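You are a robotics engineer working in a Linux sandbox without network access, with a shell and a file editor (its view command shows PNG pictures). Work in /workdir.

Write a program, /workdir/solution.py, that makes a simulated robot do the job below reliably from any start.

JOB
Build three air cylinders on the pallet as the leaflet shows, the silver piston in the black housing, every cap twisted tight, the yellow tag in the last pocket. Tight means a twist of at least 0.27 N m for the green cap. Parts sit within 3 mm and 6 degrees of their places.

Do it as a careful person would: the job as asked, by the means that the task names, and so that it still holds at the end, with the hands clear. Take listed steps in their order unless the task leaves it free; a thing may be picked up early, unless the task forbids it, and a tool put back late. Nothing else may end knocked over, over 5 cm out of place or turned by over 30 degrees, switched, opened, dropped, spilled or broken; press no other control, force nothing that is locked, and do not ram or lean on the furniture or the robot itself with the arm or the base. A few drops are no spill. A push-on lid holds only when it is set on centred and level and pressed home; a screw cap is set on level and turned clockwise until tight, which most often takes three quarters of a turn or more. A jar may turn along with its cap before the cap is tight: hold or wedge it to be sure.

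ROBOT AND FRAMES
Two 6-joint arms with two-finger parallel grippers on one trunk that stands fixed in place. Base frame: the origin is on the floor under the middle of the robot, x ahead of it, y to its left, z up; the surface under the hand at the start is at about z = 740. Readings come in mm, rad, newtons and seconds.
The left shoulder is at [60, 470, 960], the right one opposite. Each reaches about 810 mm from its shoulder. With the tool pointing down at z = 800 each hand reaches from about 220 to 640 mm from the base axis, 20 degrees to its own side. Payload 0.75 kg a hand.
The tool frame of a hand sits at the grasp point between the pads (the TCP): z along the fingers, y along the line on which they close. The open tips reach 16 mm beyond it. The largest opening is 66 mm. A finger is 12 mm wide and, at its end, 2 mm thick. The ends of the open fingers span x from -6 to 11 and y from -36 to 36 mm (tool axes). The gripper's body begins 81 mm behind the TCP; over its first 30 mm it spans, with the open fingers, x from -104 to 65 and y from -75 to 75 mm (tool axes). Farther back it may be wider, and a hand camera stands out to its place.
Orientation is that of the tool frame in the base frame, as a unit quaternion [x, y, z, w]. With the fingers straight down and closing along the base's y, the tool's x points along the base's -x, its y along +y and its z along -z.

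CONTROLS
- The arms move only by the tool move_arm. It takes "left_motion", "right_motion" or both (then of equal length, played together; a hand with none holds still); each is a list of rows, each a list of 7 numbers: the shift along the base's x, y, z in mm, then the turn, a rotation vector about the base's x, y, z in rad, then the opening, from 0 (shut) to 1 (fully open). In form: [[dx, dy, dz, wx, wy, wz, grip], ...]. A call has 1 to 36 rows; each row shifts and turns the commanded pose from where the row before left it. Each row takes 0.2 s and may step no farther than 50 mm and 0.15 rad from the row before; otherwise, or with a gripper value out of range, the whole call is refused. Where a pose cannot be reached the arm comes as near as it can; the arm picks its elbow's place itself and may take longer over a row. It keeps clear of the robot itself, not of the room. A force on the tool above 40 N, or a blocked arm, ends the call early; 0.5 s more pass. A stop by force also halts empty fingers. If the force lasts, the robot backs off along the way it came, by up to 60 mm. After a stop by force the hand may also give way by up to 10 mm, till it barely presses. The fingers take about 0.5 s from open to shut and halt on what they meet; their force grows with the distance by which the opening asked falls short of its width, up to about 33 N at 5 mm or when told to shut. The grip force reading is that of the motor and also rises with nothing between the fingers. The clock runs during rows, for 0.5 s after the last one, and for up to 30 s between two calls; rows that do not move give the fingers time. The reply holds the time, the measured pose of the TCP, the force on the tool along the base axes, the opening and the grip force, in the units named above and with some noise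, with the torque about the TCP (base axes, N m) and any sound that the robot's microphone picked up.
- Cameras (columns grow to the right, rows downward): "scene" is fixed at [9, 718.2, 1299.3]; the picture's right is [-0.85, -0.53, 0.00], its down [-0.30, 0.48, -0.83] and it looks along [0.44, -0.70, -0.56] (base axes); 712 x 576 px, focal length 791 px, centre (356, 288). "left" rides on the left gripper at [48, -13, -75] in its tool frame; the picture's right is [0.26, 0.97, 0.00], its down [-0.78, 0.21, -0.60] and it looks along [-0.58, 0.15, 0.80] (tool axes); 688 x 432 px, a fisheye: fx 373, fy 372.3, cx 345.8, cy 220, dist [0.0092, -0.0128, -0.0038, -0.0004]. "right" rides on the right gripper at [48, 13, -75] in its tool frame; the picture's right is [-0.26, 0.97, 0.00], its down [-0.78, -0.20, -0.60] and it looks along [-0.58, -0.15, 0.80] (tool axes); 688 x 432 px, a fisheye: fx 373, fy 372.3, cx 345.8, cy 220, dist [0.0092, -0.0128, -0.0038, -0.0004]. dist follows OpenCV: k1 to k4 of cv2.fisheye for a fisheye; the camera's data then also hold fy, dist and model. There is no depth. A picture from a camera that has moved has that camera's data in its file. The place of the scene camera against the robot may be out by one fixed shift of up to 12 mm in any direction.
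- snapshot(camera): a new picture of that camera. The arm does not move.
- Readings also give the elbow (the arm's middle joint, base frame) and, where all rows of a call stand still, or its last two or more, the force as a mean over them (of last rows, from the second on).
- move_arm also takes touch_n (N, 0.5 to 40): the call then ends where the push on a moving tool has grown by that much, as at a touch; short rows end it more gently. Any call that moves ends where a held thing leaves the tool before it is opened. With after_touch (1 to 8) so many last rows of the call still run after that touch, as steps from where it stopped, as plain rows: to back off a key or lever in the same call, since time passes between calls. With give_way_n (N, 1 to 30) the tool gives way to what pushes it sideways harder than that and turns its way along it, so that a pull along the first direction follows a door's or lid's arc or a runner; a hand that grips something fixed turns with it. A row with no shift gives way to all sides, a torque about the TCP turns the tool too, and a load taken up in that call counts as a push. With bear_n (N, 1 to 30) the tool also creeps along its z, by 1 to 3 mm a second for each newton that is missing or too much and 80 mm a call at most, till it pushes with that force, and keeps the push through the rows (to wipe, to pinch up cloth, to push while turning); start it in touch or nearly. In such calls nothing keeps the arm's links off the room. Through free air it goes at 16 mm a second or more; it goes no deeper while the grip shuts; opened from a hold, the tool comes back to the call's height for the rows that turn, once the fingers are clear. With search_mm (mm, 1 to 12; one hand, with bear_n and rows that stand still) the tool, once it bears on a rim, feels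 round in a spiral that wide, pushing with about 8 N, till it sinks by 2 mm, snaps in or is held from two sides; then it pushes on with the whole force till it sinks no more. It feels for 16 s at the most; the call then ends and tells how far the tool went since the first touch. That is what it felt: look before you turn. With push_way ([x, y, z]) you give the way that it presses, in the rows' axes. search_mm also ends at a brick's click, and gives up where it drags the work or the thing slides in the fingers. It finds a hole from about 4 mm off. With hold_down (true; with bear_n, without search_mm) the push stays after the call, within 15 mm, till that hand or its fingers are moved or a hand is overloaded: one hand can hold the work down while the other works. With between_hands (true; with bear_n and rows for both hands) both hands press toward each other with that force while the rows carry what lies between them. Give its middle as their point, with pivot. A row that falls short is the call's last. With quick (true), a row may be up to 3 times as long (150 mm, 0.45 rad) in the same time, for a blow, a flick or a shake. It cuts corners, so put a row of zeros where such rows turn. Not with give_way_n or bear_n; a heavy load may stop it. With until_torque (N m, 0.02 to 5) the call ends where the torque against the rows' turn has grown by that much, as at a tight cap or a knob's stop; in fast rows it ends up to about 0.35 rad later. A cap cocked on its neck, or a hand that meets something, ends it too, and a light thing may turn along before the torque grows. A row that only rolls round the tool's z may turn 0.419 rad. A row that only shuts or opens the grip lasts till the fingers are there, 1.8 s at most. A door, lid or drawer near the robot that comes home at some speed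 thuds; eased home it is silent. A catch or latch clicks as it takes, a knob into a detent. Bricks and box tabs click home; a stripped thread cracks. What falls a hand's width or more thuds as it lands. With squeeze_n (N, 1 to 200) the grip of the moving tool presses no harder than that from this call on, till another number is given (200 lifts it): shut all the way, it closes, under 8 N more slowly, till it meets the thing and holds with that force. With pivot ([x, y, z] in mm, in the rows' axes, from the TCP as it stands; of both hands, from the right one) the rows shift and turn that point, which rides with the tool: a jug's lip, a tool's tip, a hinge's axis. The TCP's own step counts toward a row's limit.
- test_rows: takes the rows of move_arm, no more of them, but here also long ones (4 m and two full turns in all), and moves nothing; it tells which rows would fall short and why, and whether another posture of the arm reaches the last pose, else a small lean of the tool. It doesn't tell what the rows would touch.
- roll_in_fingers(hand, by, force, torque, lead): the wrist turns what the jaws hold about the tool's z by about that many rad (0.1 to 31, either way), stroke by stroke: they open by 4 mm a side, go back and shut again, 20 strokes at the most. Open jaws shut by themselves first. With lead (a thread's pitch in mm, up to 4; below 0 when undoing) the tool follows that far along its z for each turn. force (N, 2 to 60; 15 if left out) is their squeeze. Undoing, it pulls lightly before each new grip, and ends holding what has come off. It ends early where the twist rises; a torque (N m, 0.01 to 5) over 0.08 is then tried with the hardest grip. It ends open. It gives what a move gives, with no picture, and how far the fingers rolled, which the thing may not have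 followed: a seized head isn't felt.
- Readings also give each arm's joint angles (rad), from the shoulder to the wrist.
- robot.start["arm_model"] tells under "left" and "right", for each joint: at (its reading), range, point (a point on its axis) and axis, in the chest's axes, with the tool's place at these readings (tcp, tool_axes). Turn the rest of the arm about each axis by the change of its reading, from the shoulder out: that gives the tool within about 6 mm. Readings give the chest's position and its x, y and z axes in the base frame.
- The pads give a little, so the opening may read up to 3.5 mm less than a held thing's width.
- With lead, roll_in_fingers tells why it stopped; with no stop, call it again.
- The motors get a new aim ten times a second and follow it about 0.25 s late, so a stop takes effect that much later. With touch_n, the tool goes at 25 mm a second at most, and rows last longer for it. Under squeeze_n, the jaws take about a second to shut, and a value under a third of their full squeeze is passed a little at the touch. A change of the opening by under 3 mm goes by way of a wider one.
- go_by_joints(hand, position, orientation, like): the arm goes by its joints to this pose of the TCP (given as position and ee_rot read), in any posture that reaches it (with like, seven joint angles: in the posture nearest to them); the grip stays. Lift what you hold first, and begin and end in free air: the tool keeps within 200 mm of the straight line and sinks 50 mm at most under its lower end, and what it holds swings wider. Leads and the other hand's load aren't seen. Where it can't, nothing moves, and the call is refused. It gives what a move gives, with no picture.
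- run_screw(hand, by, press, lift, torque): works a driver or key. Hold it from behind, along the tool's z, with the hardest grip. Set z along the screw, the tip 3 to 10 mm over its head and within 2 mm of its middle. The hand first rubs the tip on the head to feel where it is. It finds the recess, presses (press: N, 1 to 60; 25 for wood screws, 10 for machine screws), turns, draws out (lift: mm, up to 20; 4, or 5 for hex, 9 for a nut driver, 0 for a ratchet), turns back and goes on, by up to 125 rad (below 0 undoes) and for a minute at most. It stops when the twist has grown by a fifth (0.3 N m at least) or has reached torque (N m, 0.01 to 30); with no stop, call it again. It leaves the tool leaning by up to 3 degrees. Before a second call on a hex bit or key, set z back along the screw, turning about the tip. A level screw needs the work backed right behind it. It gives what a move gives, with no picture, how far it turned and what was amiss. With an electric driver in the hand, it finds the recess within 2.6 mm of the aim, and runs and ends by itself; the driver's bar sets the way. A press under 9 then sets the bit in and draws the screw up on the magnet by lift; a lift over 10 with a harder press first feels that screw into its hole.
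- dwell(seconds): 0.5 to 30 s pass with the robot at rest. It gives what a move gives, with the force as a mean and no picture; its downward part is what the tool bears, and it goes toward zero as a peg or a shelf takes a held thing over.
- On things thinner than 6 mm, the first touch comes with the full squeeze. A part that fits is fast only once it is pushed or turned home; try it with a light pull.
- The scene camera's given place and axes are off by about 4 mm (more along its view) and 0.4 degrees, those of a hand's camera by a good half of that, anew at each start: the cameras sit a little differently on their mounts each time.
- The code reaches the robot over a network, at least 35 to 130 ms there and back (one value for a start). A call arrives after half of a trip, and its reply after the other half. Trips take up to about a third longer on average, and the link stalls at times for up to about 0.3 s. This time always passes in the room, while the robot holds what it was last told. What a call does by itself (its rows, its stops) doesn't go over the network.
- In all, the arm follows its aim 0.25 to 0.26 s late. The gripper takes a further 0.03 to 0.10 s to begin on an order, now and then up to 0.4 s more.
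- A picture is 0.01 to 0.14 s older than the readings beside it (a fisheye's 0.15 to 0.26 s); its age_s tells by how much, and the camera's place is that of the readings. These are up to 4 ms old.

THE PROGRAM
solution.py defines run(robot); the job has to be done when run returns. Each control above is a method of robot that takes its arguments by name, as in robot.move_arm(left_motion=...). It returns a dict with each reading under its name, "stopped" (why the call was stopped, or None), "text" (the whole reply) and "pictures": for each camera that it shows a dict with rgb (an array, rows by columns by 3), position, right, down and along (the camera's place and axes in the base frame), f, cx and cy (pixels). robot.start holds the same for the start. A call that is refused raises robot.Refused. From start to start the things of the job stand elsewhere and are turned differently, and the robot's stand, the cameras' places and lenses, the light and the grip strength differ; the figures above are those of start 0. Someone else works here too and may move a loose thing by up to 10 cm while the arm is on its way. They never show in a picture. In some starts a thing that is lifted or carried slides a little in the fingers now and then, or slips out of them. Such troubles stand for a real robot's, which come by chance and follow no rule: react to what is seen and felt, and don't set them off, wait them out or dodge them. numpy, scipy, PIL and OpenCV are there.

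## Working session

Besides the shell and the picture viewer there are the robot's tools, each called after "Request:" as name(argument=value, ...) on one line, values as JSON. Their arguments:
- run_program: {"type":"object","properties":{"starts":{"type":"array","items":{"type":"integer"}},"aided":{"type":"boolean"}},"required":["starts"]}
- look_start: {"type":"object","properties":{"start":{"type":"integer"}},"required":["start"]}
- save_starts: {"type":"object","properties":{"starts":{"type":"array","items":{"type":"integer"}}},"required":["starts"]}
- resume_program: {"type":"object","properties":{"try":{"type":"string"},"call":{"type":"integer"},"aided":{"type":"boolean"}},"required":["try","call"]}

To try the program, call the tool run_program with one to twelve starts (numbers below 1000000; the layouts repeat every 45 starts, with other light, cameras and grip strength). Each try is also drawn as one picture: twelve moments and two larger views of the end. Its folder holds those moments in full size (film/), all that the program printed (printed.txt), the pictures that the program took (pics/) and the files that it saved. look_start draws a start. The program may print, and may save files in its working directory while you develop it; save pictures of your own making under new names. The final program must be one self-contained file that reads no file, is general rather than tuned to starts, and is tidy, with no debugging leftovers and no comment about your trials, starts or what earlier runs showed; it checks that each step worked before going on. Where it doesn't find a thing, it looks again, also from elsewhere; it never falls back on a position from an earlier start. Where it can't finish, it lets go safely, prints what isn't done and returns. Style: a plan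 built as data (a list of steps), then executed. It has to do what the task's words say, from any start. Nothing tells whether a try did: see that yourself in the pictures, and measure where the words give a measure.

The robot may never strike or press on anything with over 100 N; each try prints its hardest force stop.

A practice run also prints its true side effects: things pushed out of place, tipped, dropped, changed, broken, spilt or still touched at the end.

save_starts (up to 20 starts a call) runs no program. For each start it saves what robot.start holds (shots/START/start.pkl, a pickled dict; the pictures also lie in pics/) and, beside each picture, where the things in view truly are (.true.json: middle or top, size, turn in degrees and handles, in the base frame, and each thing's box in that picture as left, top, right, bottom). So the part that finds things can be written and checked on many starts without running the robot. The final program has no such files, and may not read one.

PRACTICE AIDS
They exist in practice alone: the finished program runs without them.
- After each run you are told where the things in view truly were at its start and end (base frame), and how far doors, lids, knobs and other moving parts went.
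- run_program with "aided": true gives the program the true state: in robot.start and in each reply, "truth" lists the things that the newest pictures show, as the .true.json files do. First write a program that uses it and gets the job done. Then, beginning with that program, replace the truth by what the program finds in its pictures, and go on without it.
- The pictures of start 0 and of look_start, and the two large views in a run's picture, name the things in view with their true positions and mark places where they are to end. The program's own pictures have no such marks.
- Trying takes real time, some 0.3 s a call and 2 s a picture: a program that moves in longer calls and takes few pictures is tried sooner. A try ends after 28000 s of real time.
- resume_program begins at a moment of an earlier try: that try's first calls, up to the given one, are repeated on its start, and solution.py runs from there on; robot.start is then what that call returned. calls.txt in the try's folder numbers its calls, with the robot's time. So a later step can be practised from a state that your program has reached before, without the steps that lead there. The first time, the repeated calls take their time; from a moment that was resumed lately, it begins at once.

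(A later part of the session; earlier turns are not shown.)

```bash
cd /workdir && cat src/d_pallet.py src/e_parts.py
```

```text
# ---------------------------------------------------------------------------- the pallet

TABLE, PALLET_TOP, POCKET_DEPTH = 740.0, 775.0, 4.0
POCKET_RADIUS, POCKET_X, POCKET_Y = 20.68, 59.42, 35.03
LABEL_Y, LABEL_HALF = -47.95, (25.1, 6.6)

# The leaflet's pockets, as seen from the pallet's label.
POCKETS = {"back left": (-POCKET_X, POCKET_Y), "back right": (POCKET_X, POCKET_Y),
           "front right": (POCKET_X, -POCKET_Y), "front left": (-POCKET_X, -POCKET_Y)}


def pallet_outline(pockets, label=True):
    x, y = LABEL_HALF
    edges = [circle(POCKET_RADIUS, 0, LIGHT, POCKETS[name], 40) for name in pockets]
    for side in (1, -1) if label else ():
        edges.append(line([-x, LABEL_Y + side * y, 0.7], [x, LABEL_Y + side * y, 0.7], [0, -side, 0], LIGHT, 14))
        edges.append(line([side * x, LABEL_Y - y, 0.7], [side * x, LABEL_Y + y, 0.7], [-side, 0, 0], LIGHT, 5))
    return np.concatenate(edges)


class Calibration:
    """A Kalman filter that learns both arms' errors and the pallet's pose from views of the pallet.

    An arm has lasting errors in its joints and seat, and passing ones that change with its posture.
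    """

    LASTING = np.r_[np.array([1.0, 0.6, 0.6, 2.5, 1.0, 4.0]) * DEG, 2.0, 2.0, 3.0, [0.3 * DEG] * 3]
    PASSING = np.array([0.05, 0.06, 0.09, 0.15, 0.15, 0.15]) * DEG
    ONE_VIEW = spread(0.15, 0.15, 0.15, 0.001, 0.001, 0.001)

    def __init__(self, arms):
        self.arms = arms
        self.slots = {arm.name: 3 + 18 * k + np.arange(18) for k, arm in enumerate(arms)}
        self.joints = {arm.name: arm.joints for arm in arms}
        self.state = np.zeros(39)
        self.covariance = spread(1, 1, 1, *self.LASTING, *self.PASSING, *self.LASTING, *self.PASSING)

    @property
    def pallet(self):
        return pose([*self.state[:2], PALLET_TOP], rot_z(self.state[2]))

    def set_pallet(self, frame, shift, swing):
        self.state[:3] = frame[0, 3], frame[1, 3], yaw_of(frame)
        self.covariance[:3], self.covariance[:, :3] = 0, 0
        self.loosen_pallet(shift, swing)

    def loosen_pallet(self, shift, swing):
        self.covariance[:3, :3] += spread(shift, shift, swing)

    def errors(self, arm, state):
        own = state[self.slots[arm.name]]
        return np.r_[own[:6] + own[12:], own[6:12]]

    def follow(self, view):
        """Lets the passing errors fade by how far the joints have gone since the arm's last view."""
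        arm = view.arm
        slots = self.slots[arm.name][12:]
        kept = np.ones(39)
        kept[slots] = np.exp(-abs(view.joints - self.joints[arm.name]) / 0.6)
        self.joints[arm.name] = view.joints
        self.state *= kept
        self.covariance *= np.outer(kept, kept)
        self.covariance[slots, slots] += self.PASSING ** 2 * (1 - kept[slots] ** 2)
        arm.errors = self.errors(arm, self.state)
        arm.place(view)

    def forget_passing(self, views):
        """Places these views anew by the lasting errors alone."""
        for arm in self.arms:
            slots = self.slots[arm.name][12:]
            self.state[slots], self.covariance[slots], self.covariance[:, slots] = 0, 0, 0
            self.covariance[slots, slots] = self.PASSING ** 2
            arm.errors = self.errors(arm, self.state)
        for view in views:
            view.arm.place(view)

    def seen_pallet(self, view, state):
        """Where the pallet would show in the view if this state were the true one."""
        truly = view.arm.correction(view.joints, self.errors(view.arm, state))
        return view.arm.correction(view.joints) @ inverse(truly) @ pose([*state[:2], PALLET_TOP], rot_z(state[2]))

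    def doubt(self, view):
        """How the pallet's pose in the view depends on the state, and how uncertain it is."""
        slopes = np.stack([twist_between(self.pallet, self.seen_pallet(view, self.state + 1e-5 * axis)) / 1e-5
                           for axis in np.eye(39)], 1)
        lever = np.eye(6)
        lever[:3, 3:] = np.cross(np.eye(3), self.pallet[:3, 3] - view.read[:3, 3]).T
        return slopes, slopes @ self.covariance @ slopes.T + lever @ self.ONE_VIEW @ lever.T

    def learn(self, view, outline, start=None, least=30):
        """Fits the pallet in the view and takes the result in. Returns the fit, or None if it is poor."""
        slopes, doubt = self.doubt(view)
        blur = np.sqrt(np.trace(doubt[:3, :3])) * view.pixels_per_mm(self.pallet[:3, 3])
        reaches = [reach for reach in (14, 9, 6) if reach < 4 * blur and (start is None or reach < 10)] + [4, 3, 2.5]
        fit = fit_outline([view], lambda eye: outline, self.pallet, doubt, reaches, start=start)
        if fit.matched < least or fit.share < 0.5:
            return None
        gain = self.covariance @ slopes.T @ np.linalg.inv(doubt)
        state = self.state
        for _ in range(3):
            state = self.state + gain @ (twist_between(self.seen_pallet(view, state), fit.frame)
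                                         + slopes @ (state - self.state))
        self.state = state
        self.covariance -= gain @ (doubt - fit.covariance) @ gain.T
        for arm in self.arms:
            arm.errors = self.errors(arm, self.state)
        view.arm.place(view)
        return fit

    def follow_pallet(self, expected, seen):
        """Shifts and turns the pallet toward a pocket that is seen off its place. The arms' errors stay as they are."""
        miss, lever = (seen - expected)[:2], expected[:2] - self.state[:2]
        if norm(miss) > 2.5:
            self.loosen_pallet(norm(miss) / 2, norm(miss) / 150)
        slopes = np.c_[np.eye(2), [-lever[1], lever[0]]]
        own, noise = self.covariance[:3, :3], spread(1.5, 1.5)
        gain = own @ slopes.T @ np.linalg.inv(slopes @ own @ slopes.T + noise)
        kept = np.eye(39)
        kept[:3, :3] -= gain @ slopes
        self.state[:3] += gain @ miss
        self.covariance = kept @ self.covariance @ kept.T
        self.covariance[:3, :3] += gain @ noise @ gain.T


# The table as a map, with a cell every 1.5 mm.
CELL, MAP_CORNER = 1.5, np.array([150.0, -420.0])
MAP = MAP_CORNER + CELL * np.stack(np.meshgrid(np.arange(380), np.arange(620), indexing="ij"), -1)


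def mapped(view, image, height):
    """The view's image laid on the map at this height, and the cells that it shows from near enough."""
    places = np.dstack([MAP, np.zeros(MAP.shape[:2]) + height])
    pixels = view.project(places)
    return sample(image, pixels), view.shows(pixels) & (norm(places - view.eye) < 2 * (view.eye[2] - height) + 40)


def pocket_map(view):
    """For each cell, from 0 to 1: how much it looks like the middle of a pocket, a ring round a plain floor."""
    grey, shown = mapped(view, np.log(view.colour.mean(2) + 0.05), PALLET_TOP)
    slope = np.dstack(np.gradient(grey)) * shown[..., None]
    around = CELL * np.stack(np.mgrid[-16:17, -16:17], -1)
    ring, floor = np.exp(-(norm(around) - POCKET_RADIUS) ** 2), 1.0 * (norm(around) < 14)
    rough = cv2.filter2D(norm(slope), -1, floor / floor.sum())
    slope /= (norm(slope) + 0.02)[..., None]
    rim = sum(cv2.filter2D(slope[..., k], -1, unit(around)[..., k] * ring / ring.sum()) for k in (0, 1))
    return np.clip(rim / 0.3 - 1, 0, 1) * np.clip(2 - rough / 0.02, 0, 1)


def spot_pallet(views, blur, expected=None):
    """How many pockets fit the views at best, and the pallet's pose for that, up to half a turn."""
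    pockets = 0
    for view in views:
        away = CELL * np.minimum(cv2.distanceTransform(np.uint8(pocket_map(view) < 0.3), cv2.DIST_L2, 5), 50)
        pockets = pockets + np.exp(-(away / blur) ** 2)
    pockets = np.sqrt(pockets)
    yaws, scales, near = np.arange(0, 180, 3) * DEG, [1.0], True
    if expected is not None:
        yaws, scales = yaw_of(expected) + np.arange(-14, 15, 2) * DEG, np.arange(0.91, 1.1, 0.03)
        near = norm(MAP - expected[:2, 3]) < 50
    best = 0.0, None
    for yaw, scale in itertools.product(yaws, scales):
        steps = np.round(np.array(list(POCKETS.values())) @ rot_z(yaw)[:2, :2].T * scale / CELL).astype(int)
        score = near * sum(np.roll(pockets, -step, (0, 1)) for step in steps)
        if score.max() > best[0]:
            seen = np.r_[MAP[score == score.max()][0], PALLET_TOP]
            best = score.max(), pose(views[0].eye + (seen - views[0].eye) / scale, rot_z(yaw))
    return best


def print_on_label(views, pallet):
    """How strongly the views are patterned where this pose puts the pallet's label."""
    patch = np.mgrid[-22:22.1, LABEL_Y - 5:LABEL_Y + 5.1, 0.7:1].reshape(3, -1).T
    contrasts = []
    for view in views:
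        pixels = view.project(carry(pallet, patch))
        if view.shows(pixels).mean() > 0.7:
            grey = sample(view.colour, pixels[view.shows(pixels)]).mean(1)
            contrasts.append(grey.std() / grey.mean())
    return np.median(contrasts) if contrasts else 0.1

# ---------------------------------------------------------------------------- the parts
# A part's frame has its origin in the middle of its foot and its z along its axis.

RADIUS, HOUSING_HEIGHT, TUBE_HEIGHT, CAP_HEIGHT, CAP_PLATE = 19.9, 25.0, 23.0, 8.0, 3.6
CYLINDER_HEIGHT, THIRD = 28.8, 120 * DEG
PROUD = 4.0  # how much higher a cap stands on the housing's rim than in its seat
OVERHANG = 16 * DEG
COIL_RADIUS, COIL_PITCH, WIRE_RADIUS = 6.75, 3.9, 0.62
REDDISH, GREENISH = Colour(red=(0.6, 9)), Colour(red=(-9, -0.22), blue=(-9, -0.1))
YELLOWISH, BRONZED = Colour(red=(-0.1, 0.35), blue=(-9, -0.6)), Colour(red=(0.08, 0.9), blue=(-1.6, -0.06))
BLACK, GREY = Colour(red=(-0.45, 0.2), light=(0, 0.33)), Colour((-0.28, 0.05), (-0.08, 0.26), (0.3, 9))
TEAL = Colour((-0.7, -0.3), (0.04, 0.35), (0.3, 0.8))


def housing_outline(eye, bore, shine, contrast):
    """The rim's inner edge, the tube's top and, if it stands out, the silhouette."""
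    edges = [circle(16.9, HOUSING_HEIGHT, shine), circle(12.35, TUBE_HEIGHT, -shine, count=36),
             circle(bore, TUBE_HEIGHT, shine, count=36)] if eye[2] > HOUSING_HEIGHT + 0.4 * norm(eye[:2]) else []
    return np.concatenate(edges + [drum(eye, RADIUS, 0, HOUSING_HEIGHT, contrast, 60 if contrast.any() else 30)])


def piston_outline(eye, radius, contrast):
    """The silhouette; on a piston that hardly stands out, also the seal, the rod's end and its hole."""
    head, rod = drum(eye, radius, 0, 3, contrast, 30), drum(eye, 3.6, 3, 21, contrast, 16)
    if contrast.any():
        return np.concatenate([head[~crosses(eye, head, 4.1, 3, 21)], rod[~crosses(eye, rod, radius + 0.5, 0, 3)]])
    if eye[2] < 3:
        rod = rod[~crosses(eye, rod, radius + 0.5, 0, 3)]
    else:
        head = head[~crosses(eye, head, 4.1, 3, 21)]
    seal = np.concatenate([circle(radius, 0.8, LIGHT, count=70), circle(radius, 2.2, LIGHT, count=70)])
    faces = seal[:, 2] @ unit(eye) > 0.45
    seal[:, 2] = np.sign(seal[:, 0, 2:] - 1.5) * UP
    return np.concatenate([head, rod, seal[faces]] + [circle(1.5, 21, LIGHT, count=24)] * int(unit(eye)[2] > 0.5))


@functools.lru_cache(None)
def spring_wire():
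    """Points of the wire, and its direction there: four turns between two closed ends."""
    turns = np.linspace(-1, 5, 270)
    wire = np.stack([COIL_RADIUS * np.cos(2 * np.pi * turns), COIL_RADIUS * np.sin(2 * np.pi * turns),
                     0.7 + COIL_PITCH * np.clip(turns, 0, 4)], 1)
    return wire, unit(np.gradient(wire, axis=0))


def spring_outline(eye):
    """The edges of the wire where no other turn covers them, or the silhouette from where it is too fine to see."""
    if norm(eye) > 195:
        return drum(eye, 7.2, 0.5, 16.5, -BRONZE, 30)
    whole = spring_wire()[0]
    wire, along = (rows[::2] for rows in spring_wire())
    across = unit(np.cross(along, eye - wire))
    edges = np.concatenate([np.stack([wire + WIRE_RADIUS * side * across, along, side * across, 0 * wire - BRONZE], 1)
                            for side in (1, -1)])
    nearest = (unit(edges[:, 0] + 0.5 * edges[:, 2] - eye) @ unit(whole - eye).T).max(1)
    return edges[np.arccos(np.minimum(nearest, 1)) * norm(eye - whole.mean(0)) > WIRE_RADIUS + 0.35]


def cap_outline(eye, top=CAP_HEIGHT):
    return drum(eye, RADIUS - 0.1, top - CAP_PLATE, top, -GREEN, 72)


def cylinder_outline(eye):
    return cap_outline(eye, CYLINDER_HEIGHT)


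def tag_outline(eye):
    rings = [circle(radius + 0.65 * side, 18, side * YELLOW, count=24) for radius in (9.7, 13.7) for side in (1, -1)]
    return np.concatenate([drum(eye, RADIUS, 0, 18, -YELLOW, 60)] + rings * int(eye[2] > 40))


def ring(radius, height, count=16):
    return circle(radius, height, ANY, count=count)[:, 0]


@dataclass(frozen=True, eq=False)
class Kind:
    """A kind of part."""
    name: str
    colour: Colour
    skin: np.ndarray  # points at which it shows that colour
    outline: callable
    profile: tuple  # radius and height of the rims on which it can rest
    grip_depth: float  # how far under its top the tips take it
    mouth: float = 0.0  # how high over the pallet its foot is as it enters its place,
    seat: float = -POCKET_DEPTH  # and once it is in
    drop: float = 0.0  # how far above its seat the fingers have to let it go
    lying_tilt: float = None
    rights_itself: float = 0.0  # from up to this tilt
    lying_grips: tuple = ()  # how it can be taken when it lies: how far from its foot, how wide and how far askew
    phases: int = 1  # in how many turns about its axis it looks different
    least_score: float = 0.4
    crown: np.ndarray = None  # the points that still show once it is inside a housing

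    @property
    def height(self):
        return self.profile[-1][1]

    @property
    def radius(self):
        return max(radius for radius, _ in self.profile)

    @property
    def width(self):
        return 2 * self.profile[-1][0]

    def middle(self, frame):
        return carry(frame, UP * self.height / 2)

    def depth_under(self, axes):
        """How far the part reaches below its origin when it is turned this way."""
        return max(radius * norm(axes[2, :2]) - height * axes[2, 2] for radius, height in self.profile)

    def resting(self, axes, place, level):
        """The part's frame when it rests on the level with its middle over the place."""
        return pose([*(place[:2] - axes[:2, 2] * self.height / 2), level + self.depth_under(axes)], axes)

    def off_upright(self, axes):
        """The tilt from standing; a part that lies level can stand on either end."""
        tilt = tilt_of(axes)
        return min(tilt, np.pi - tilt) if self.lying_tilt == 90 * DEG else tilt

    @property
    def spins(self):
        return [rot_z(2 * np.pi * k / self.phases) for k in range(self.phases)]

    def postures(self, place, level, spins=None):
        """The frames in which it may stand or lie there. A piston's rod may also hang over an edge."""
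        spins = self.spins[:spins]
        frames = [self.resting(spin, place, level) for spin in spins]
        if self.lying_tilt is not None:
            for heading in np.arange(0, 180 if self.lying_tilt == 90 * DEG else 360, 15) * DEG:
                frames += [self.resting(rot_z(heading) @ rot_y(self.lying_tilt) @ spin, place, level) for spin in spins]
                if self.lying_tilt > 90 * DEG:
                    frames.append(frames[-1] @ pose([0, 0, 0], rot_y(OVERHANG)))
        return frames


def housing(name, colour, bore, shine, contrast):
    outline = functools.partial(housing_outline, bore=bore, shine=shine, contrast=contrast)
    return Kind(name, colour, ring(18.4, 24), outline, ((RADIUS, 0), (RADIUS, HOUSING_HEIGHT)), grip_depth=11)


def piston(name, colour, radius, contrast, least_score):
    outline = functools.partial(piston_outline, radius=radius, contrast=contrast)
    return Kind(name, colour, np.r_[ring(radius - 2, 3, 8), ring(1, 10, 4), ring(1, 16, 4)], outline,
                ((radius, 0), (radius, 3), (3.6, 21)), grip_depth=7, mouth=19, seat=-1, drop=10,
                lying_tilt=np.pi / 2 + np.arctan2(radius - 3.6, 18), rights_itself=30 * DEG,
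                lying_grips=((13.5, 7.2, 0), (1.5, 2 * radius, 0), (10.5, 21.5, 90 * DEG)), least_score=least_score,
                crown=ring(2.4, 21))


RED_HOUSING = housing("red housing", REDDISH, 10.5, np.array([1.0, 0, 0]), -RED)
BLACK_HOUSING = housing("black housing", BLACK, 8.5, LIGHT, LIGHT)
SILVER_HOUSING = housing("silver housing", GREY, 10.5, LIGHT, ANY)
BLACK_PISTON = piston("black piston", BLACK, 9.5, LIGHT, least_score=0.4)
SILVER_PISTON = piston("silver piston", GREY, 7.5, ANY, least_score=0.22)
SPRING = Kind("spring", BRONZED, spring_wire()[0][::9], spring_outline, ((7.5, 0), (7.5, 17)), grip_depth=6,
              mouth=20, seat=2.5, drop=10, lying_tilt=90 * DEG, rights_itself=21 * DEG, lying_grips=((8.5, 15, 0), (8.5, 17, 90 * DEG)),
              phases=6, least_score=0.1, crown=ring(COIL_RADIUS, 16.4))
CAP = Kind("green cap", GREENISH, ring(9, CAP_HEIGHT), cap_outline,
           ((16.4, 0), (RADIUS, CAP_HEIGHT - CAP_PLATE), (RADIUS, CAP_HEIGHT)), grip_depth=3.8, mouth=21, seat=16.8)
TAG = Kind("yellow tag", YELLOWISH, ring(17, 18), tag_outline, ((RADIUS, 0), (RADIUS, 18)), grip_depth=8,
           least_score=0.25)
CYLINDER = Kind("cylinder", GREENISH, ring(9, CYLINDER_HEIGHT), cylinder_outline,
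                ((RADIUS, 0), (RADIUS, CYLINDER_HEIGHT)), grip_depth=12.5, rights_itself=42 * DEG)
POCKET = Kind("pocket", Colour(), ring(10, 0), lambda eye: circle(POCKET_RADIUS, 0, LIGHT, count=80),
              ((POCKET_RADIUS, 0),), grip_depth=0, seat=0)


@dataclass(eq=False)
class Part:
    kind: Kind
    frame: np.ndarray
    level: float
    score: float = 1.0

    @property
    def middle(self):
        return self.kind.middle(self.frame)

    @property
    def upright(self):
        return tilt_of(self.frame) < 30 * DEG


def refit(view, kind, frame, shift, lift, tilt, reaches=(4, 3, 2.5)):
    """Fits the part's outline near this frame, from which it may be off by about so much."""
    covariance, axis = spread(shift, shift, lift, tilt, tilt, 0.12 * norm(frame[:2, 2]) + 0.001), frame[:3, 2]
    covariance[3:, 3:] += np.outer(axis, axis) * 0.4 ** 2 * (kind.phases > 1)
    return fit_outline([view], kind.outline, frame, covariance, reaches)


def turn_of_marks(view, frame, radius, height, half_width):
    """The yaw, up to a third of a turn, of three light marks on this circle of the frame, and how clear they are."""
    angles = np.arange(360) * DEG
    centre = carry(frame, UP * height)
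    level = np.stack([np.cos(angles), np.sin(angles), -(frame[0, 2] * np.cos(angles) + frame[1, 2] * np.sin(angles))], 1)
    pixels = view.project(centre + radius * level)
    light, shown = np.log(sample(view.colour, pixels)[:, 0] + 0.05), 1.0 * view.shows(pixels)

    def mean_about(half):
        total, count = (ndimage.uniform_filter1d(row, 2 * half + 1, mode="wrap") for row in (light * shown, shown))
        return total / np.maximum(count, 1e-3)

    clear = (shown * (mean_about(half_width) - mean_about(3 * half_width))).reshape(3, 120).sum(0)
    return angles[np.argmax(clear)], clear.max()


def bronze_outside_bore(view, frame):
    """Whether a spring shows over the tube of the housing in this frame, as one that is not down does."""
    pixels = view.project(carry(frame, np.concatenate([ring(radius, TUBE_HEIGHT, 60) for radius in (11.5, 12.5, 13.5)])))
    return np.sum(BRONZED.covers(sample(view.colour, pixels)) & view.shows(pixels)) > 8


def best_frame(views, kind, frames, reach):
    """Of these frames, each shifted by up to reach mm, the one that the views bear out best, and its score."""
    step = max(reach / 16, 1.2 / max(view.pixels_per_mm(frames[0][:3, 3]) for view in views))
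    ticks = step * np.arange(-np.ceil(reach / step), np.ceil(reach / step) + 1)
    shifts = np.array([(x, y, 0) for x in ticks for y in ticks])
    best = -1.0, frames[0]
    for frame in frames:
        total, weight = 0, 0.3
        for view in views:
            scores, share = outline_scores(view, kind.outline, frame, shifts)
            skin = carry(frame, kind.skin)
            pixels = view.project(skin[view.sees(skin)]) + view.drift(frame[:3, 3], shifts)
            if pixels.size:
                scores *= np.minimum(kind.colour.covers(sample(view.colour, pixels)).mean(1) / 0.8, 1)
            if len(views) > 1:
                scores = cv2.blur(cv2.dilate(scores.reshape(len(ticks), -1), np.ones((4, 4))), (2, 2)).ravel()
            total, weight = total + scores * share ** 2, weight + share ** 2
        if total.max() / weight > best[0]:
            best = total.max() / weight, shifted(frame, shifts[np.argmax(total)])
    return best


def locate(view, kind, frame, reach, lift, tilt, heights=(0,)):
    """Seeks the part within reach of this frame, at these heights over it. Returns its score and its fit."""
    frames = [shifted(frame, height * UP) @ pose([0, 0, 0], spin) for height in heights for spin in kind.spins]
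    score, found = best_frame([view], kind, frames, reach)
    return score, refit(view, kind, found if score > 0.1 else frame, 1.0, lift, tilt, (6, 4, 3, 2.5))


def locate_capped(view, frame, reach):
    """The cylinder's frame, shifted to where the view shows the middle of its cap, which may be proud and cocked."""
    foot = UP * (CYLINDER_HEIGHT - CAP_HEIGHT)
    score, fit = locate(view, CAP, frame @ pose(foot), reach, 2.0, 0.08, (0, PROUD / 2, PROUD))
    dev.log('  capped %.2f' % score, fit.matched, fit.shown, twist_between(frame @ pose(foot), fit.frame) * [1, 1, 1, 57, 57, 57], dev.theta(fit.frame[:3, 3]))  #DBG
    plate = UP * (CAP_HEIGHT - CAP_PLATE / 2)
    return replace(fit, frame=shifted(frame, carry(fit.frame, plate) - carry(frame, foot + plate)))
```

```bash
cd /workdir && cat src/f_room.py src/g_survey.py src/h_bench.py
```

```text
# ---------------------------------------------------------------------------- room to move

def box_corners(x, y, z):
    return np.array(list(itertools.product(x, y, z)), float)


def along_edges(corners, step):
    """Points along the edges of the convex body with these corners."""
    edges = {tuple(sorted(pair)) for face in ConvexHull(corners).simplices for pair in itertools.combinations(face, 2)}
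    return np.concatenate([np.linspace(corners[a], corners[b], int(2 + norm(corners[a] - corners[b]) / step))
                           for a, b in edges])


@functools.lru_cache(None)
def hand_points(side, opening):
    """Points on the fingers, their seats, the rail, the motor, both cameras and the wrist, in the tool's frame."""
    seat = box_corners((-20, 20), (0, 28), (-78, -58))
    fingers = [along_edges(body, step) for part, step in ((FINGER_BODY, 4), (FINGER_ROOT, 10), (seat, 16))
               for body in on_both_fingers(part, opening)]
    rail = np.r_[box_corners((-18, 18), (-75, 75), (-101, -78)), box_corners((-33, 33), (-30, 30), (-101, -78))]
    bodies = [rail, box_corners((-60, 15), (-16, 16), (-137, -100)), box_corners((-110, -58), (-25, 25), (-142, -100)),
              box_corners((30, 65), (-24 * side, -2 * side), (-96, -73)), box_corners((-35, 35), (-35, 35), (-230, -140))]
    return np.unique(np.concatenate(fingers + [along_edges(body, 16) for body in bodies]).round(1), axis=0)


@dataclass
class Block:
    """Something that stands in the way: an upright box with rounded corners, or a cylinder."""
    centre: np.ndarray
    top: float
    radius: float = 0.0
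    half: tuple = (0.0, 0.0)
    yaw: float = 0.0

    @property
    def row(self):
        return [*self.centre[:2], *self.half, self.yaw, self.radius, self.top]

    def aside(self, points):
        """How far each point lies beside it."""
        return beside(points, *self.row[:-1])


def beside(points, x, y, half_x, half_y, yaw, radius):
    local = (points[..., 0] - x + 1j * (points[..., 1] - y)) * np.exp(-1j * yaw)
    along, across = abs(local.real) - half_x, abs(local.imag) - half_y
    return np.hypot(np.maximum(along, 0), np.maximum(across, 0)) + np.minimum(np.maximum(along, across), 0) - radius


def distances(points, blocks):
    """The distance of each point from each of the blocks, which are given as rows."""
    aside, above = beside(points[:, None], *blocks.T[:-1]), points[:, 2:] - blocks[:, -1]
    return np.hypot(np.maximum(aside, 0), np.maximum(above, 0)) + np.minimum(np.maximum(aside, above), 0)

# ---------------------------------------------------------------------------- making out the bench

LEAFLET_LEAN, LEAFLET_LENGTH, LEAFLET_TOP = 26.8 * DEG, 297.0, 1010.0
PALLET_HALF, PALLET_CORNER = (79.0, 51.5), 7.0
RUNNERS_HALF, RUNNERS_TOP = (67.0, 64.0), 759.0  # the black strips along the pallet's long sides
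HOLDER_TOP, PEG_TOP = 754.0, 761.0
TRUNK = Block(np.zeros(2), 850.0, half=(170.0, 400.0))


def find_leaflet(views, pallet):
    """The frame of the leaflet's board, x across it and y up it: the plane on which its print looks alike in all views."""
    prints = []
    for view in views:
        grey = np.log(view.colour.mean(2) + 0.05)
        detail = cv2.GaussianBlur(grey, (0, 0), 3) - cv2.GaussianBlur(grey, (0, 0), 9)
        prints.append(np.tanh(detail / 0.1) * cv2.erode(np.uint8(view.free), np.ones((21, 21))))
    board = np.mgrid[-240:241:8, 20:170:8, 0:1].reshape(3, -1).T

    def frame(distance, yaw):
        return pose([pallet[0, 3] + distance, pallet[1, 3], TABLE],
                    rot_z(yaw) @ rot_y(LEAFLET_LEAN - np.pi / 2) @ rot_z(-np.pi / 2))

    def likeness(guess):
        pixels = [view.project(carry(frame(*guess), board)) for view in views]
        seen = np.array([sample(image, at) * view.shows(at) for view, image, at in zip(views, prints, pixels)])
        return np.sum(seen.sum(0) ** 2 - (seen ** 2).sum(0))

    distance, yaw = max(itertools.product(np.arange(60, 300, 8), np.arange(-20, 21, 4) * DEG), key=likeness)
    return frame(*max(itertools.product(distance + np.arange(-6, 7, 2), yaw + np.arange(-3, 4) * DEG), key=likeness))


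def colour_map(views, colours, height):
    """For each cell, the share of the views in which it has one of these colours."""
    votes, count = 0, 0
    for view in views:
        covered, shown = mapped(view, np.float32(sum(colour.covers(view.colour) for colour in colours) > 0), height)
        votes, count = votes + covered * shown, count + shown
    return votes / np.maximum(count, 1)


def disc(radius):
    return cv2.getStructuringElement(cv2.MORPH_ELLIPSE, (int(2 * radius / CELL) | 1,) * 2)


def find_holders(views):
    """The teal holders."""
    teal = cv2.morphologyEx(np.uint8(colour_map(views, [TEAL, GREENISH], HOLDER_TOP) > 0.45), cv2.MORPH_CLOSE, disc(18))
    teal = cv2.morphologyEx(teal, cv2.MORPH_OPEN, disc(12))
    holders = []
    for contour in cv2.findContours(teal, cv2.RETR_EXTERNAL, cv2.CHAIN_APPROX_NONE)[0]:
        centre, size, angle = cv2.minAreaRect(np.float32(MAP[contour[:, 0, 1], contour[:, 0, 0]]))
        if 35 < min(size) < 80 and max(size) > 90:
            holders.append(Block(np.array(centre), HOLDER_TOP, half=np.array(size) / 2, yaw=angle * DEG))
    return holders


def find_cloth(views):
    """Blocks that cover any red thing that is larger than a housing."""
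    red = cv2.morphologyEx(np.uint8(colour_map(views, [REDDISH], 770) > 0.4), cv2.MORPH_CLOSE, disc(8))
    red = cv2.morphologyEx(red, cv2.MORPH_OPEN, disc(32))
    inward = CELL * cv2.distanceTransform(red, cv2.DIST_L2, 5)[::20, ::20]
    return [Block(place, TABLE + min(80, 40 + depth), 22) for place, depth in zip(MAP[::20, ::20][inward > 0], inward[inward > 0])]


def likely_places(views, kind, heights, allowed, count):
    """Places on the map where edges of all directions meet the kind's colour, the likeliest first."""
    blur = (0, 0), (0.5 * kind.radius + 2) / CELL
    total, weight = 0, 0.5
    for view in views:
        colours, shown = mapped(view, view.colour, heights + kind.height / 2)
        slope = np.dstack(np.gradient(np.log(colours[..., 2 if kind is SPRING else 1] + 0.05)))
        slope = slope / (norm(slope) + 0.04)[..., None] * cv2.erode(np.uint8(shown), np.ones((3, 3)))[..., None]
        slope = slope[..., 0] + 1j * slope[..., 1]
        edges, straight = cv2.GaussianBlur(abs(slope) ** 2, *blur), slope ** 2
        knots = edges - np.hypot(cv2.GaussianBlur(straight.real, *blur), cv2.GaussianBlur(straight.imag, *blur))
        total = total + knots * cv2.GaussianBlur(np.float32(kind.colour.covers(colours) & shown), *blur)
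        weight = weight + cv2.GaussianBlur(np.float32(shown), *blur) ** 2
    cue = allowed * total / weight
    peaks = (cue == cv2.dilate(cue, disc(kind.radius))) & (cue > max(0.02, 0.12 * cue.max()))
    return MAP[peaks][np.argsort(-cue[peaks])][:count]


# Where each hand takes the pictures of a survey: x, y to its own side, heading to its own side and lean in degrees.
SURVEY = {"left": [(250, 280, -15, -10), (380, 280, -5, -10), (500, 220, -45, -5), (400, 100, -10, -10), (250, 110, 5, -10)],
          "right": [(250, 210, -15, -10), (380, 210, -5, -10), (500, 150, -45, -5), (400, 40, -10, -10), (250, 50, 5, -10)]}
SURVEY_HEIGHT, TRAVEL_HEIGHT, LOOKOUT_HEIGHT = 940.0, 838.0, 812.0


class Bench:
    """The robot's two arms and all that is known about the things in front of it."""

    def __init__(self, robot, kinds):
        self.arms = [Arm(robot, "right"), Arm(robot, "left")]
        self.arms[0].other, self.arms[1].other = self.arms[::-1]
        self.calibration = Calibration(self.arms)
        self.wanted = list(kinds)
        self.loose, self.holders, self.cloth = [], [], []
        self.filled = {pocket: [] for pocket in POCKETS}
        self.ledges = {pocket: (0.0, 0.0) for pocket in POCKETS}  # how clearly they were seen, and their yaw on the pallet
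        self.leaflet = self.area = None
        self.parked, self.tight, self.misses, self.failures = set(), set(), [], []

    # ---- room

    @property
    def pallet(self):
        return self.calibration.pallet

    @property
    def pallet_block(self):
        return Block(self.pallet[:3, 3], PALLET_TOP, PALLET_CORNER, PALLET_HALF, yaw_of(self.pallet))

    def pocket(self, name):
        return carry(self.pallet, [*POCKETS[name], 0])

    def gaps(self, pocket):
        """The yaw of the gaps between the ledges of the housing in this pocket, up to a third of a turn."""
        return yaw_of(self.pallet) + self.ledges[pocket][1] + THIRD / 2

    def top_in(self, pocket):
        return PALLET_TOP + max([kind.seat + kind.height for kind in self.filled[pocket]], default=0)

    def blocks(self, but=()):
        """All that is in the way, but for these parts and for what stands in these pockets."""
        runners = replace(self.pallet_block, top=RUNNERS_TOP, radius=0.0, half=RUNNERS_HALF)
        blocks = [TRUNK, self.pallet_block, runners, *self.holders, *self.cloth]
        blocks += [Block(holder.centre, PEG_TOP, 4, np.where(holder.half > 40, holder.half - 15, 0), holder.yaw)
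                   for holder in self.holders]
        blocks += [Block(self.pocket(name), self.top_in(name), RADIUS) for name in POCKETS
                   if self.filled[name] and name not in but]
        for part in self.loose:
            if part not in but:
                size = part.kind.radius if part.upright else np.hypot(part.kind.radius, part.kind.height / 2)
                blocks.append(Block(part.middle, 2 * part.middle[2] - part.level + 4 * (not part.upright), size + 1))
        return np.array([block.row for block in blocks])

    def clearance(self, arm, tool, opening, blocks):
        """How near the hand comes to anything, less an allowance that grows toward its wrist."""
        local = hand_points(arm.side, round(opening))
        points, behind = carry(tool, local), TIP[2] - local[:, 2]
        room = np.maximum((points - self.leaflet[:3, 3]) @ self.leaflet[:3, 2], points[:, 2] - LEAFLET_TOP) - 4
        room = np.where(behind > 35, np.minimum(room, points[:, 2] - TABLE), room)
        near = blocks[distances(points[::8], blocks).min(0) < 50]
        if len(near):
            low = points[:, 2] < near[:, -1].max() + 15
            room[low] = np.minimum(room[low], distances(points[low], near).min(1))
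        return np.min(room - np.minimum(0.05 * behind, 5))

    def free_spots(self, part, count=9):
        """Places on the bare table, well apart, at which this part can be set down."""
        cells = MAP[::6, ::6].reshape(-1, 2)
        room = beside(cells[:, None], *self.blocks([part]).T[:-1]).min(1)
        room = np.minimum(room, -(cells - self.leaflet[:2, 3]) @ unit(self.leaflet[:2, 1]) - 15) - part.kind.radius
        room[(cells @ self.area[:, :2].T + self.area[:, 2]).max(1) > 0] = 0
        liking = np.where(room > 12, np.minimum(room, 50) - 0.04 * norm(cells - [350, 0]), -np.inf)
        spots = []
        while len(spots) < count and liking.max() > -np.inf:
            spots.append(np.r_[cells[np.argmax(liking)], TABLE])
            liking[norm(cells - spots[-1][:2]) < 55] = -np.inf
        return spots

    # ---- getting about

    def travel(self, arm, goal, rest=1, alone=True):
        """Takes the hand up, over everything and down to the goal, once the other hand is out of the way."""
        if alone:
            self.park(arm.other)
        self.parked.discard(arm)
        for height, bow in ((0, 0), (30, 30), (70, 70)):
            up, across, down = arm.route(goal, TRAVEL_HEIGHT + height, bow)
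            if self.leaflet is None or all(self.clearance(arm, arm.forward(joints), 66, np.array([TRUNK.row])) > 4 for joints in across):
                break
        path = [arm.backward(arm.read)]
        for joints in up + across + down:
            if abs(joints - path[-1]).max() > 1e-4:
                path.append(joints)
        if path[1:]:
            arm.follow(path[1:], rest)

    def park(self, arm):
        if arm not in self.parked:
            self.travel(arm, pose([270, 400 * arm.side, 1000], tool_axes(-15 * DEG * arm.side, 0)), rest=0, alone=False)
            self.parked.add(arm)

    # ---- looking

    def look(self, arm):
        view = arm.look()
        self.calibration.follow(view)
        view.screens = self.holders + [self.pallet_block]
        return view

    def see_pallet(self, view, least=30):
        """Corrects the pallet's pose and the arm's errors by what the view shows of the pallet."""
        bare = copy.copy(view)
        bare.screens = []
        for name in POCKETS:
            if self.filled[name]:
                bare.hide(self.pocket(name) + np.r_[ring(RADIUS, 0), ring(RADIUS, self.top_in(name) - PALLET_TOP)], 3)
        fit = self.calibration.learn(bare, pallet_outline([name for name in POCKETS if not self.filled[name]]), least=least)
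        view.camera = bare.camera
        return fit

    def see_pocket(self, view, pocket):
        """The middle of the pocket, or that of the housing in it, at the level of the pallet's top."""
        self.calibration.loosen_pallet(0.5, 0.3 * DEG)
        dev.keep('pocket', view, pocket=pocket, pallet=self.pallet, filled={k: [x.name for x in v] for k, v in self.filled.items()})  #DBG
        seen = self.see_pallet(view)
        kind = (self.filled[pocket] + [POCKET])[0]
        score, fit = locate(view, kind, pose(self.pocket(pocket) + kind.seat * UP), 4 if seen and kind is POCKET else 12,
                            0.4 if seen else 1.0, 0.003)
        middle = fit.frame[:3, 3] - kind.seat * UP
        dev.log('  pocket', seen and (seen.matched, seen.shown), '%.2f' % score, fit.matched, fit.shown, middle - self.pocket(pocket), self.calibration.state[:3] * [1, 1, 57.3])  #DBG
        if fit.matched < 20 or fit.share < 0.3:
            if seen and kind is POCKET:
                return self.pocket(pocket)
            raise Setback(f"the {pocket} pocket is not to be seen")
        self.calibration.follow_pallet(self.pocket(pocket), middle)
        return middle

    def sits(self, view, kind, pocket):
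        """Whether the view shows the part in its place; a cap may still stand proud. Also notes the housing's ledges."""
        bare, outer = copy.copy(view), self.filled[pocket][0] if kind.drop else kind
        bare.hide(self.pocket(pocket) + np.r_[ring(RADIUS, 0), ring(RADIUS, CYLINDER_HEIGHT + PROUD)], 3)
        self.calibration.loosen_pallet(0.5, 0.3 * DEG)
        seen = self.see_pallet(bare)
        view.camera = bare.camera
        expected = pose(self.pocket(pocket) + outer.seat * UP)
        score, fit = locate(view, outer, expected, 10, 1.5, 0.06 if kind is CAP else 0.03, (0, PROUD))
        off, coloured = twist_between(expected, fit.frame), 1.0
        if kind.drop:
            shifts = np.mgrid[-2.5:2.6:0.5, -2.5:2.6:0.5, 0:1].reshape(3, -1).T
            crown = view.project(carry(fit.frame, kind.crown + UP * (kind.seat - outer.seat)))
            coloured = kind.colour.covers(sample(view.colour, crown + view.drift(fit.frame[:3, 3], shifts))).mean(1).max()
        if outer.height == HOUSING_HEIGHT:
            yaw, clear = turn_of_marks(view, fit.frame, 16.3, HOUSING_HEIGHT, 11)
            self.ledges[pocket] = max(self.ledges[pocket], (clear, yaw - yaw_of(self.pallet)))
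        dev.log(dev.n(), ' check', kind.name, seen and (seen.matched, seen.shown), '%.2f' % score, fit.matched, fit.shown, off * [1, 1, 1, 57, 57, 57], '%.2f' % coloured, dev.theta(expected[:3, 3]) if kind in (CAP, CYLINDER) else dev.near(expected[:3, 3], 35))  #DBG
        dev.keep('check', view, kind=kind.name, outer=outer.name, expected=expected, frame=fit.frame)  #DBG
        aside, higher, tilt = (7, PROUD + 2.5, 11 * DEG) if kind is CAP else (10 if kind.drop else 5, 2.2, 3.5 * DEG)
        return (fit.share > 0.4 and norm(off[:2]) < aside and off[2] < higher and norm(off[3:5]) < tilt
                and coloured > 0.7 and not (kind is SPRING and bronze_outside_bore(view, fit.frame)))

    def inspect(self, arm, kind, pocket):
        """Whether the part sits in its place, as the hand sees it from where it is and then from above.

        A spring that leans toward the camera looks seated, so it takes two views to be sure of one.
        """
        needed = 1 + (kind is SPRING) - self.sits(self.look(arm), kind, pocket)
        eye = (arm.tool @ arm.mount)[:3, 3]
        others = [(hand, tool) for hand, tool in self.overheads(self.pocket(pocket) + UP * HOUSING_HEIGHT)
                  if norm((tool @ hand.mount)[:3, 3] - eye) > 35][:3]
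        while 0 < needed <= len(others):
            arm, tool = others.pop(0)
            self.travel(arm, tool)
            needed -= self.sits(self.look(arm), kind, pocket)
        return needed == 0

    def overheads(self, target):
        """Hands with poses from which their cameras look steeply down on the target, the easiest first."""
        above, options, blocks = np.r_[target[:2], max(target[2] + 35, LOOKOUT_HEIGHT)], [], self.blocks()
        for arm, swing in itertools.product(self.arms, (0, -40, 40)):
            tools = [pose(above - axes @ (TIP + [-5, 0, 0]), axes)
                     for axes in (tool_axes(arm.bearing(target) + swing * DEG, lean * DEG) for lean in (0, 10, 20))]
            options.append((arm, min(tools, key=arm.strain)))
        return sorted(options, key=lambda row: row[0].strain(row[1]) + 30 * (self.clearance(*row, 66, blocks) < 3))

    def vantage(self, view, swing):
        """A pose from which the hand that took this view sees the most of the pallet."""
        arm, probe, centre = view.arm, copy.copy(view), self.pallet[:3, 3]
        points = carry(self.pallet, pallet_outline(POCKETS)[:, 0])
        heading = arm.bearing(centre) + swing

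        def worth(tool):
            probe.camera = tool @ arm.mount
            if tool[0, 3] < 235 or arm.strain(tool) > 8:
                return -1
            return probe.shows(probe.project(points), 25).mean() * (probe.eye - centre)[2] / norm(probe.eye - centre) ** 1.5

        return max((pose([*(centre - back * rot_z(heading)[:, 0])[:2], height], tool_axes(heading, lean * DEG))
                    for back in range(20, 280, 20) for height in (880, 910) for lean in (-10, 0, 10, 20)), key=worth)

    def find_pallet(self, views):
        """Finds the pallet in the views, then looks at it closely with each hand. Returns these further views."""
        score, guess = spot_pallet(views, 18)
        if score < 3:
            raise Setback("the pallet is not to be seen")
        self.calibration.set_pallet(guess, 15, 5 * DEG)
        closer = []
        for arm in self.arms[::-1]:
            for swing in (25, -25, 0, 45):
                self.travel(arm, self.vantage(next(view for view in views if view.arm is arm), swing * DEG))
                view = arm.look()
                self.calibration.follow(view)
                score, start = spot_pallet([view], 4, self.pallet)
                if score > 1.5 and self.calibration.learn(view, pallet_outline(POCKETS, label=False), start):
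                    closer.append(view)
                dev.log('vantage', arm.name, score, len(closer), self.calibration.state[:3])  #DBG
                if sum(view.arm is arm for view in closer) == 2:
                    break
            else:
                raise Setback(f"the {arm.name} hand does not make out the pallet")
        for view in views + closer:
            view.arm.place(view)
        turned = self.pallet @ pose([0, 0, 0], rot_z(np.pi))
        if print_on_label(views + closer, turned) > print_on_label(views + closer, self.pallet):
            self.calibration.state[2] += np.pi
        return closer

    def overviews(self, count):
        """Pictures of the whole table by both hands, from slightly other places for each count."""
        views, offset = [], 22 * rot_z(2.4 * count)[:2, 0] * bool(count)
        for arm in self.arms:
            arm.want_opening(MAX_OPENING)
            for x, y, heading, lean in SURVEY[arm.name]:
                self.travel(arm, pose([x + offset[0], arm.side * y + offset[1], SURVEY_HEIGHT],
                                      tool_axes(arm.side * heading * DEG, lean * DEG)))
                views.append(arm.look())
        return views

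    def settle(self, views, closer=()):
        """Learns from the views what they show of the pallet, and places them all by what is then known."""
        for view in views:
            self.calibration.follow(view)
            self.see_pallet(view, least=40)
        self.calibration.forget_passing([*views, *closer])

    def note_parts(self, views, kinds):
        """Notes anew where the parts of these kinds lie. What has been missed at a close look counts for less."""
        for view in views:
            view.hide(carry(self.leaflet, box_corners((-320, 320), (0, LEAFLET_LENGTH), (0, 1))), 2)
            view.hide(carry(self.pallet, pallet_outline([])[:, 0] * [1.1, 1, 1]), 4)
            view.screens = self.holders + [self.pallet_block]
        self.loose = [part for part in self.loose if part.kind not in kinds]
        for kind in sorted(set(kinds), key=lambda kind: (-kind.radius, -kind.least_score, kind.name)):
            parts = self.search(views, kind, self.wanted.count(kind) + 5)
            for part in parts:
                part.score *= 0.6 ** sum(miss.kind is kind and norm(miss.middle - part.middle) < 12 for miss in self.misses if miss)
            self.loose += sorted(parts, key=lambda part: -part.score)[:self.wanted.count(kind)]
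        dev.log('loose', *[f'\n  {p.kind.name} {p.middle} tilt {tilt_of(p.frame) / DEG:.0f} {p.score:.2f}' for p in self.loose if p.kind in kinds])  #DBG

    def survey(self, attempt):
        """Makes out the fingers, the pallet, the leaflet, the holders and the parts."""
        views = self.overviews(attempt)
        for arm in self.arms:
            arm.find_fingers([view for view in views if view.arm is arm])
        closer = self.find_pallet(views)
        self.settle(views, closer)
        views += closer
        self.leaflet = find_leaflet(views, self.pallet)
        for view in views:
            view.hide(carry(self.leaflet, box_corners((-320, 320), (0, LEAFLET_LENGTH), (0, 1))), 2)
        self.holders, self.cloth = find_holders(views), find_cloth(views)
        self.note_parts(views, self.wanted)
        self.area = ConvexHull([part.middle[:2] for part in self.loose if part.score > 0.4]
                               + list(carry(self.pallet, ring(100, 0))[:, :2])).equations

    def look_again(self, kind, missed):
        """Looks over the table for the parts of this kind, after one was not where it was thought to be."""
        self.misses.append(missed)
        views = self.overviews(len(self.misses))
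        self.calibration.loosen_pallet(1, 0.5 * DEG)
        self.settle(views)
        self.note_parts(views, [kind])

    def levels_at(self, place, kind):
        """The heights on which a part near this place may rest."""
        off_holder = min([holder.aside(place) for holder in self.holders], default=99)
        off_pallet = self.pallet_block.aside(place)
        return ([TABLE] * int(off_holder > -10 and off_pallet > -12) + [PALLET_TOP] * int(off_pallet < 3)
                + [PEG_TOP if kind is CAP else HOLDER_TOP] * int(off_holder < 4))

    def search(self, views, kind, count, within=None):
        """The parts of this kind that the views show, the surest first, where no other thing is known to be."""
        heights, allowed = np.full(MAP.shape[:2], TABLE), (MAP - self.leaflet[:2, 3]) @ self.leaflet[:2, 1] < 0
        for block in self.holders + [self.pallet_block]:
            heights[block.aside(MAP) < 0] = block.top
        taken = [Block(self.pocket(name), 0, RADIUS + 4) for name in POCKETS if self.filled[name]]
        taken += [Block(part.middle, 0, part.kind.radius + 3) for part in self.loose
                  if part.kind is not kind and part.score > 0.4]
        allowed &= TRUNK.aside(MAP) > 8
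        if within is not None:
            allowed &= within.aside(MAP) < 0
        for block in taken:
            allowed &= block.aside(MAP) > 0
        found = []
        for place in likely_places(views, kind, heights, allowed, count):
            levels = self.levels_at(place, kind)
            spot = np.r_[place, levels[0] + kind.height / 2]
            near = sorted((view for view in views if view.shows(view.project(spot), 8)
                           and norm(spot - view.eye) < 2 * (view.eye - spot)[2]), key=lambda view: norm(spot - view.eye))[:4]
            if near:
                score, frame, level = max(((*best_frame(near, kind, kind.postures(place, level, spins=1),
                                                        4 if kind is SPRING else 11), level) for level in levels),
                                          key=lambda result: result[0])
                part = Part(kind, frame, level, score)
                if score > kind.least_score and all(block.aside(part.middle) > 0 for block in taken):
                    found.append(part)
        found.sort(key=lambda part: -part.score)
        return [part for k, part in enumerate(found)
                if all(norm(part.middle - other.middle) > 1.7 * kind.radius for other in found[:k])]
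```

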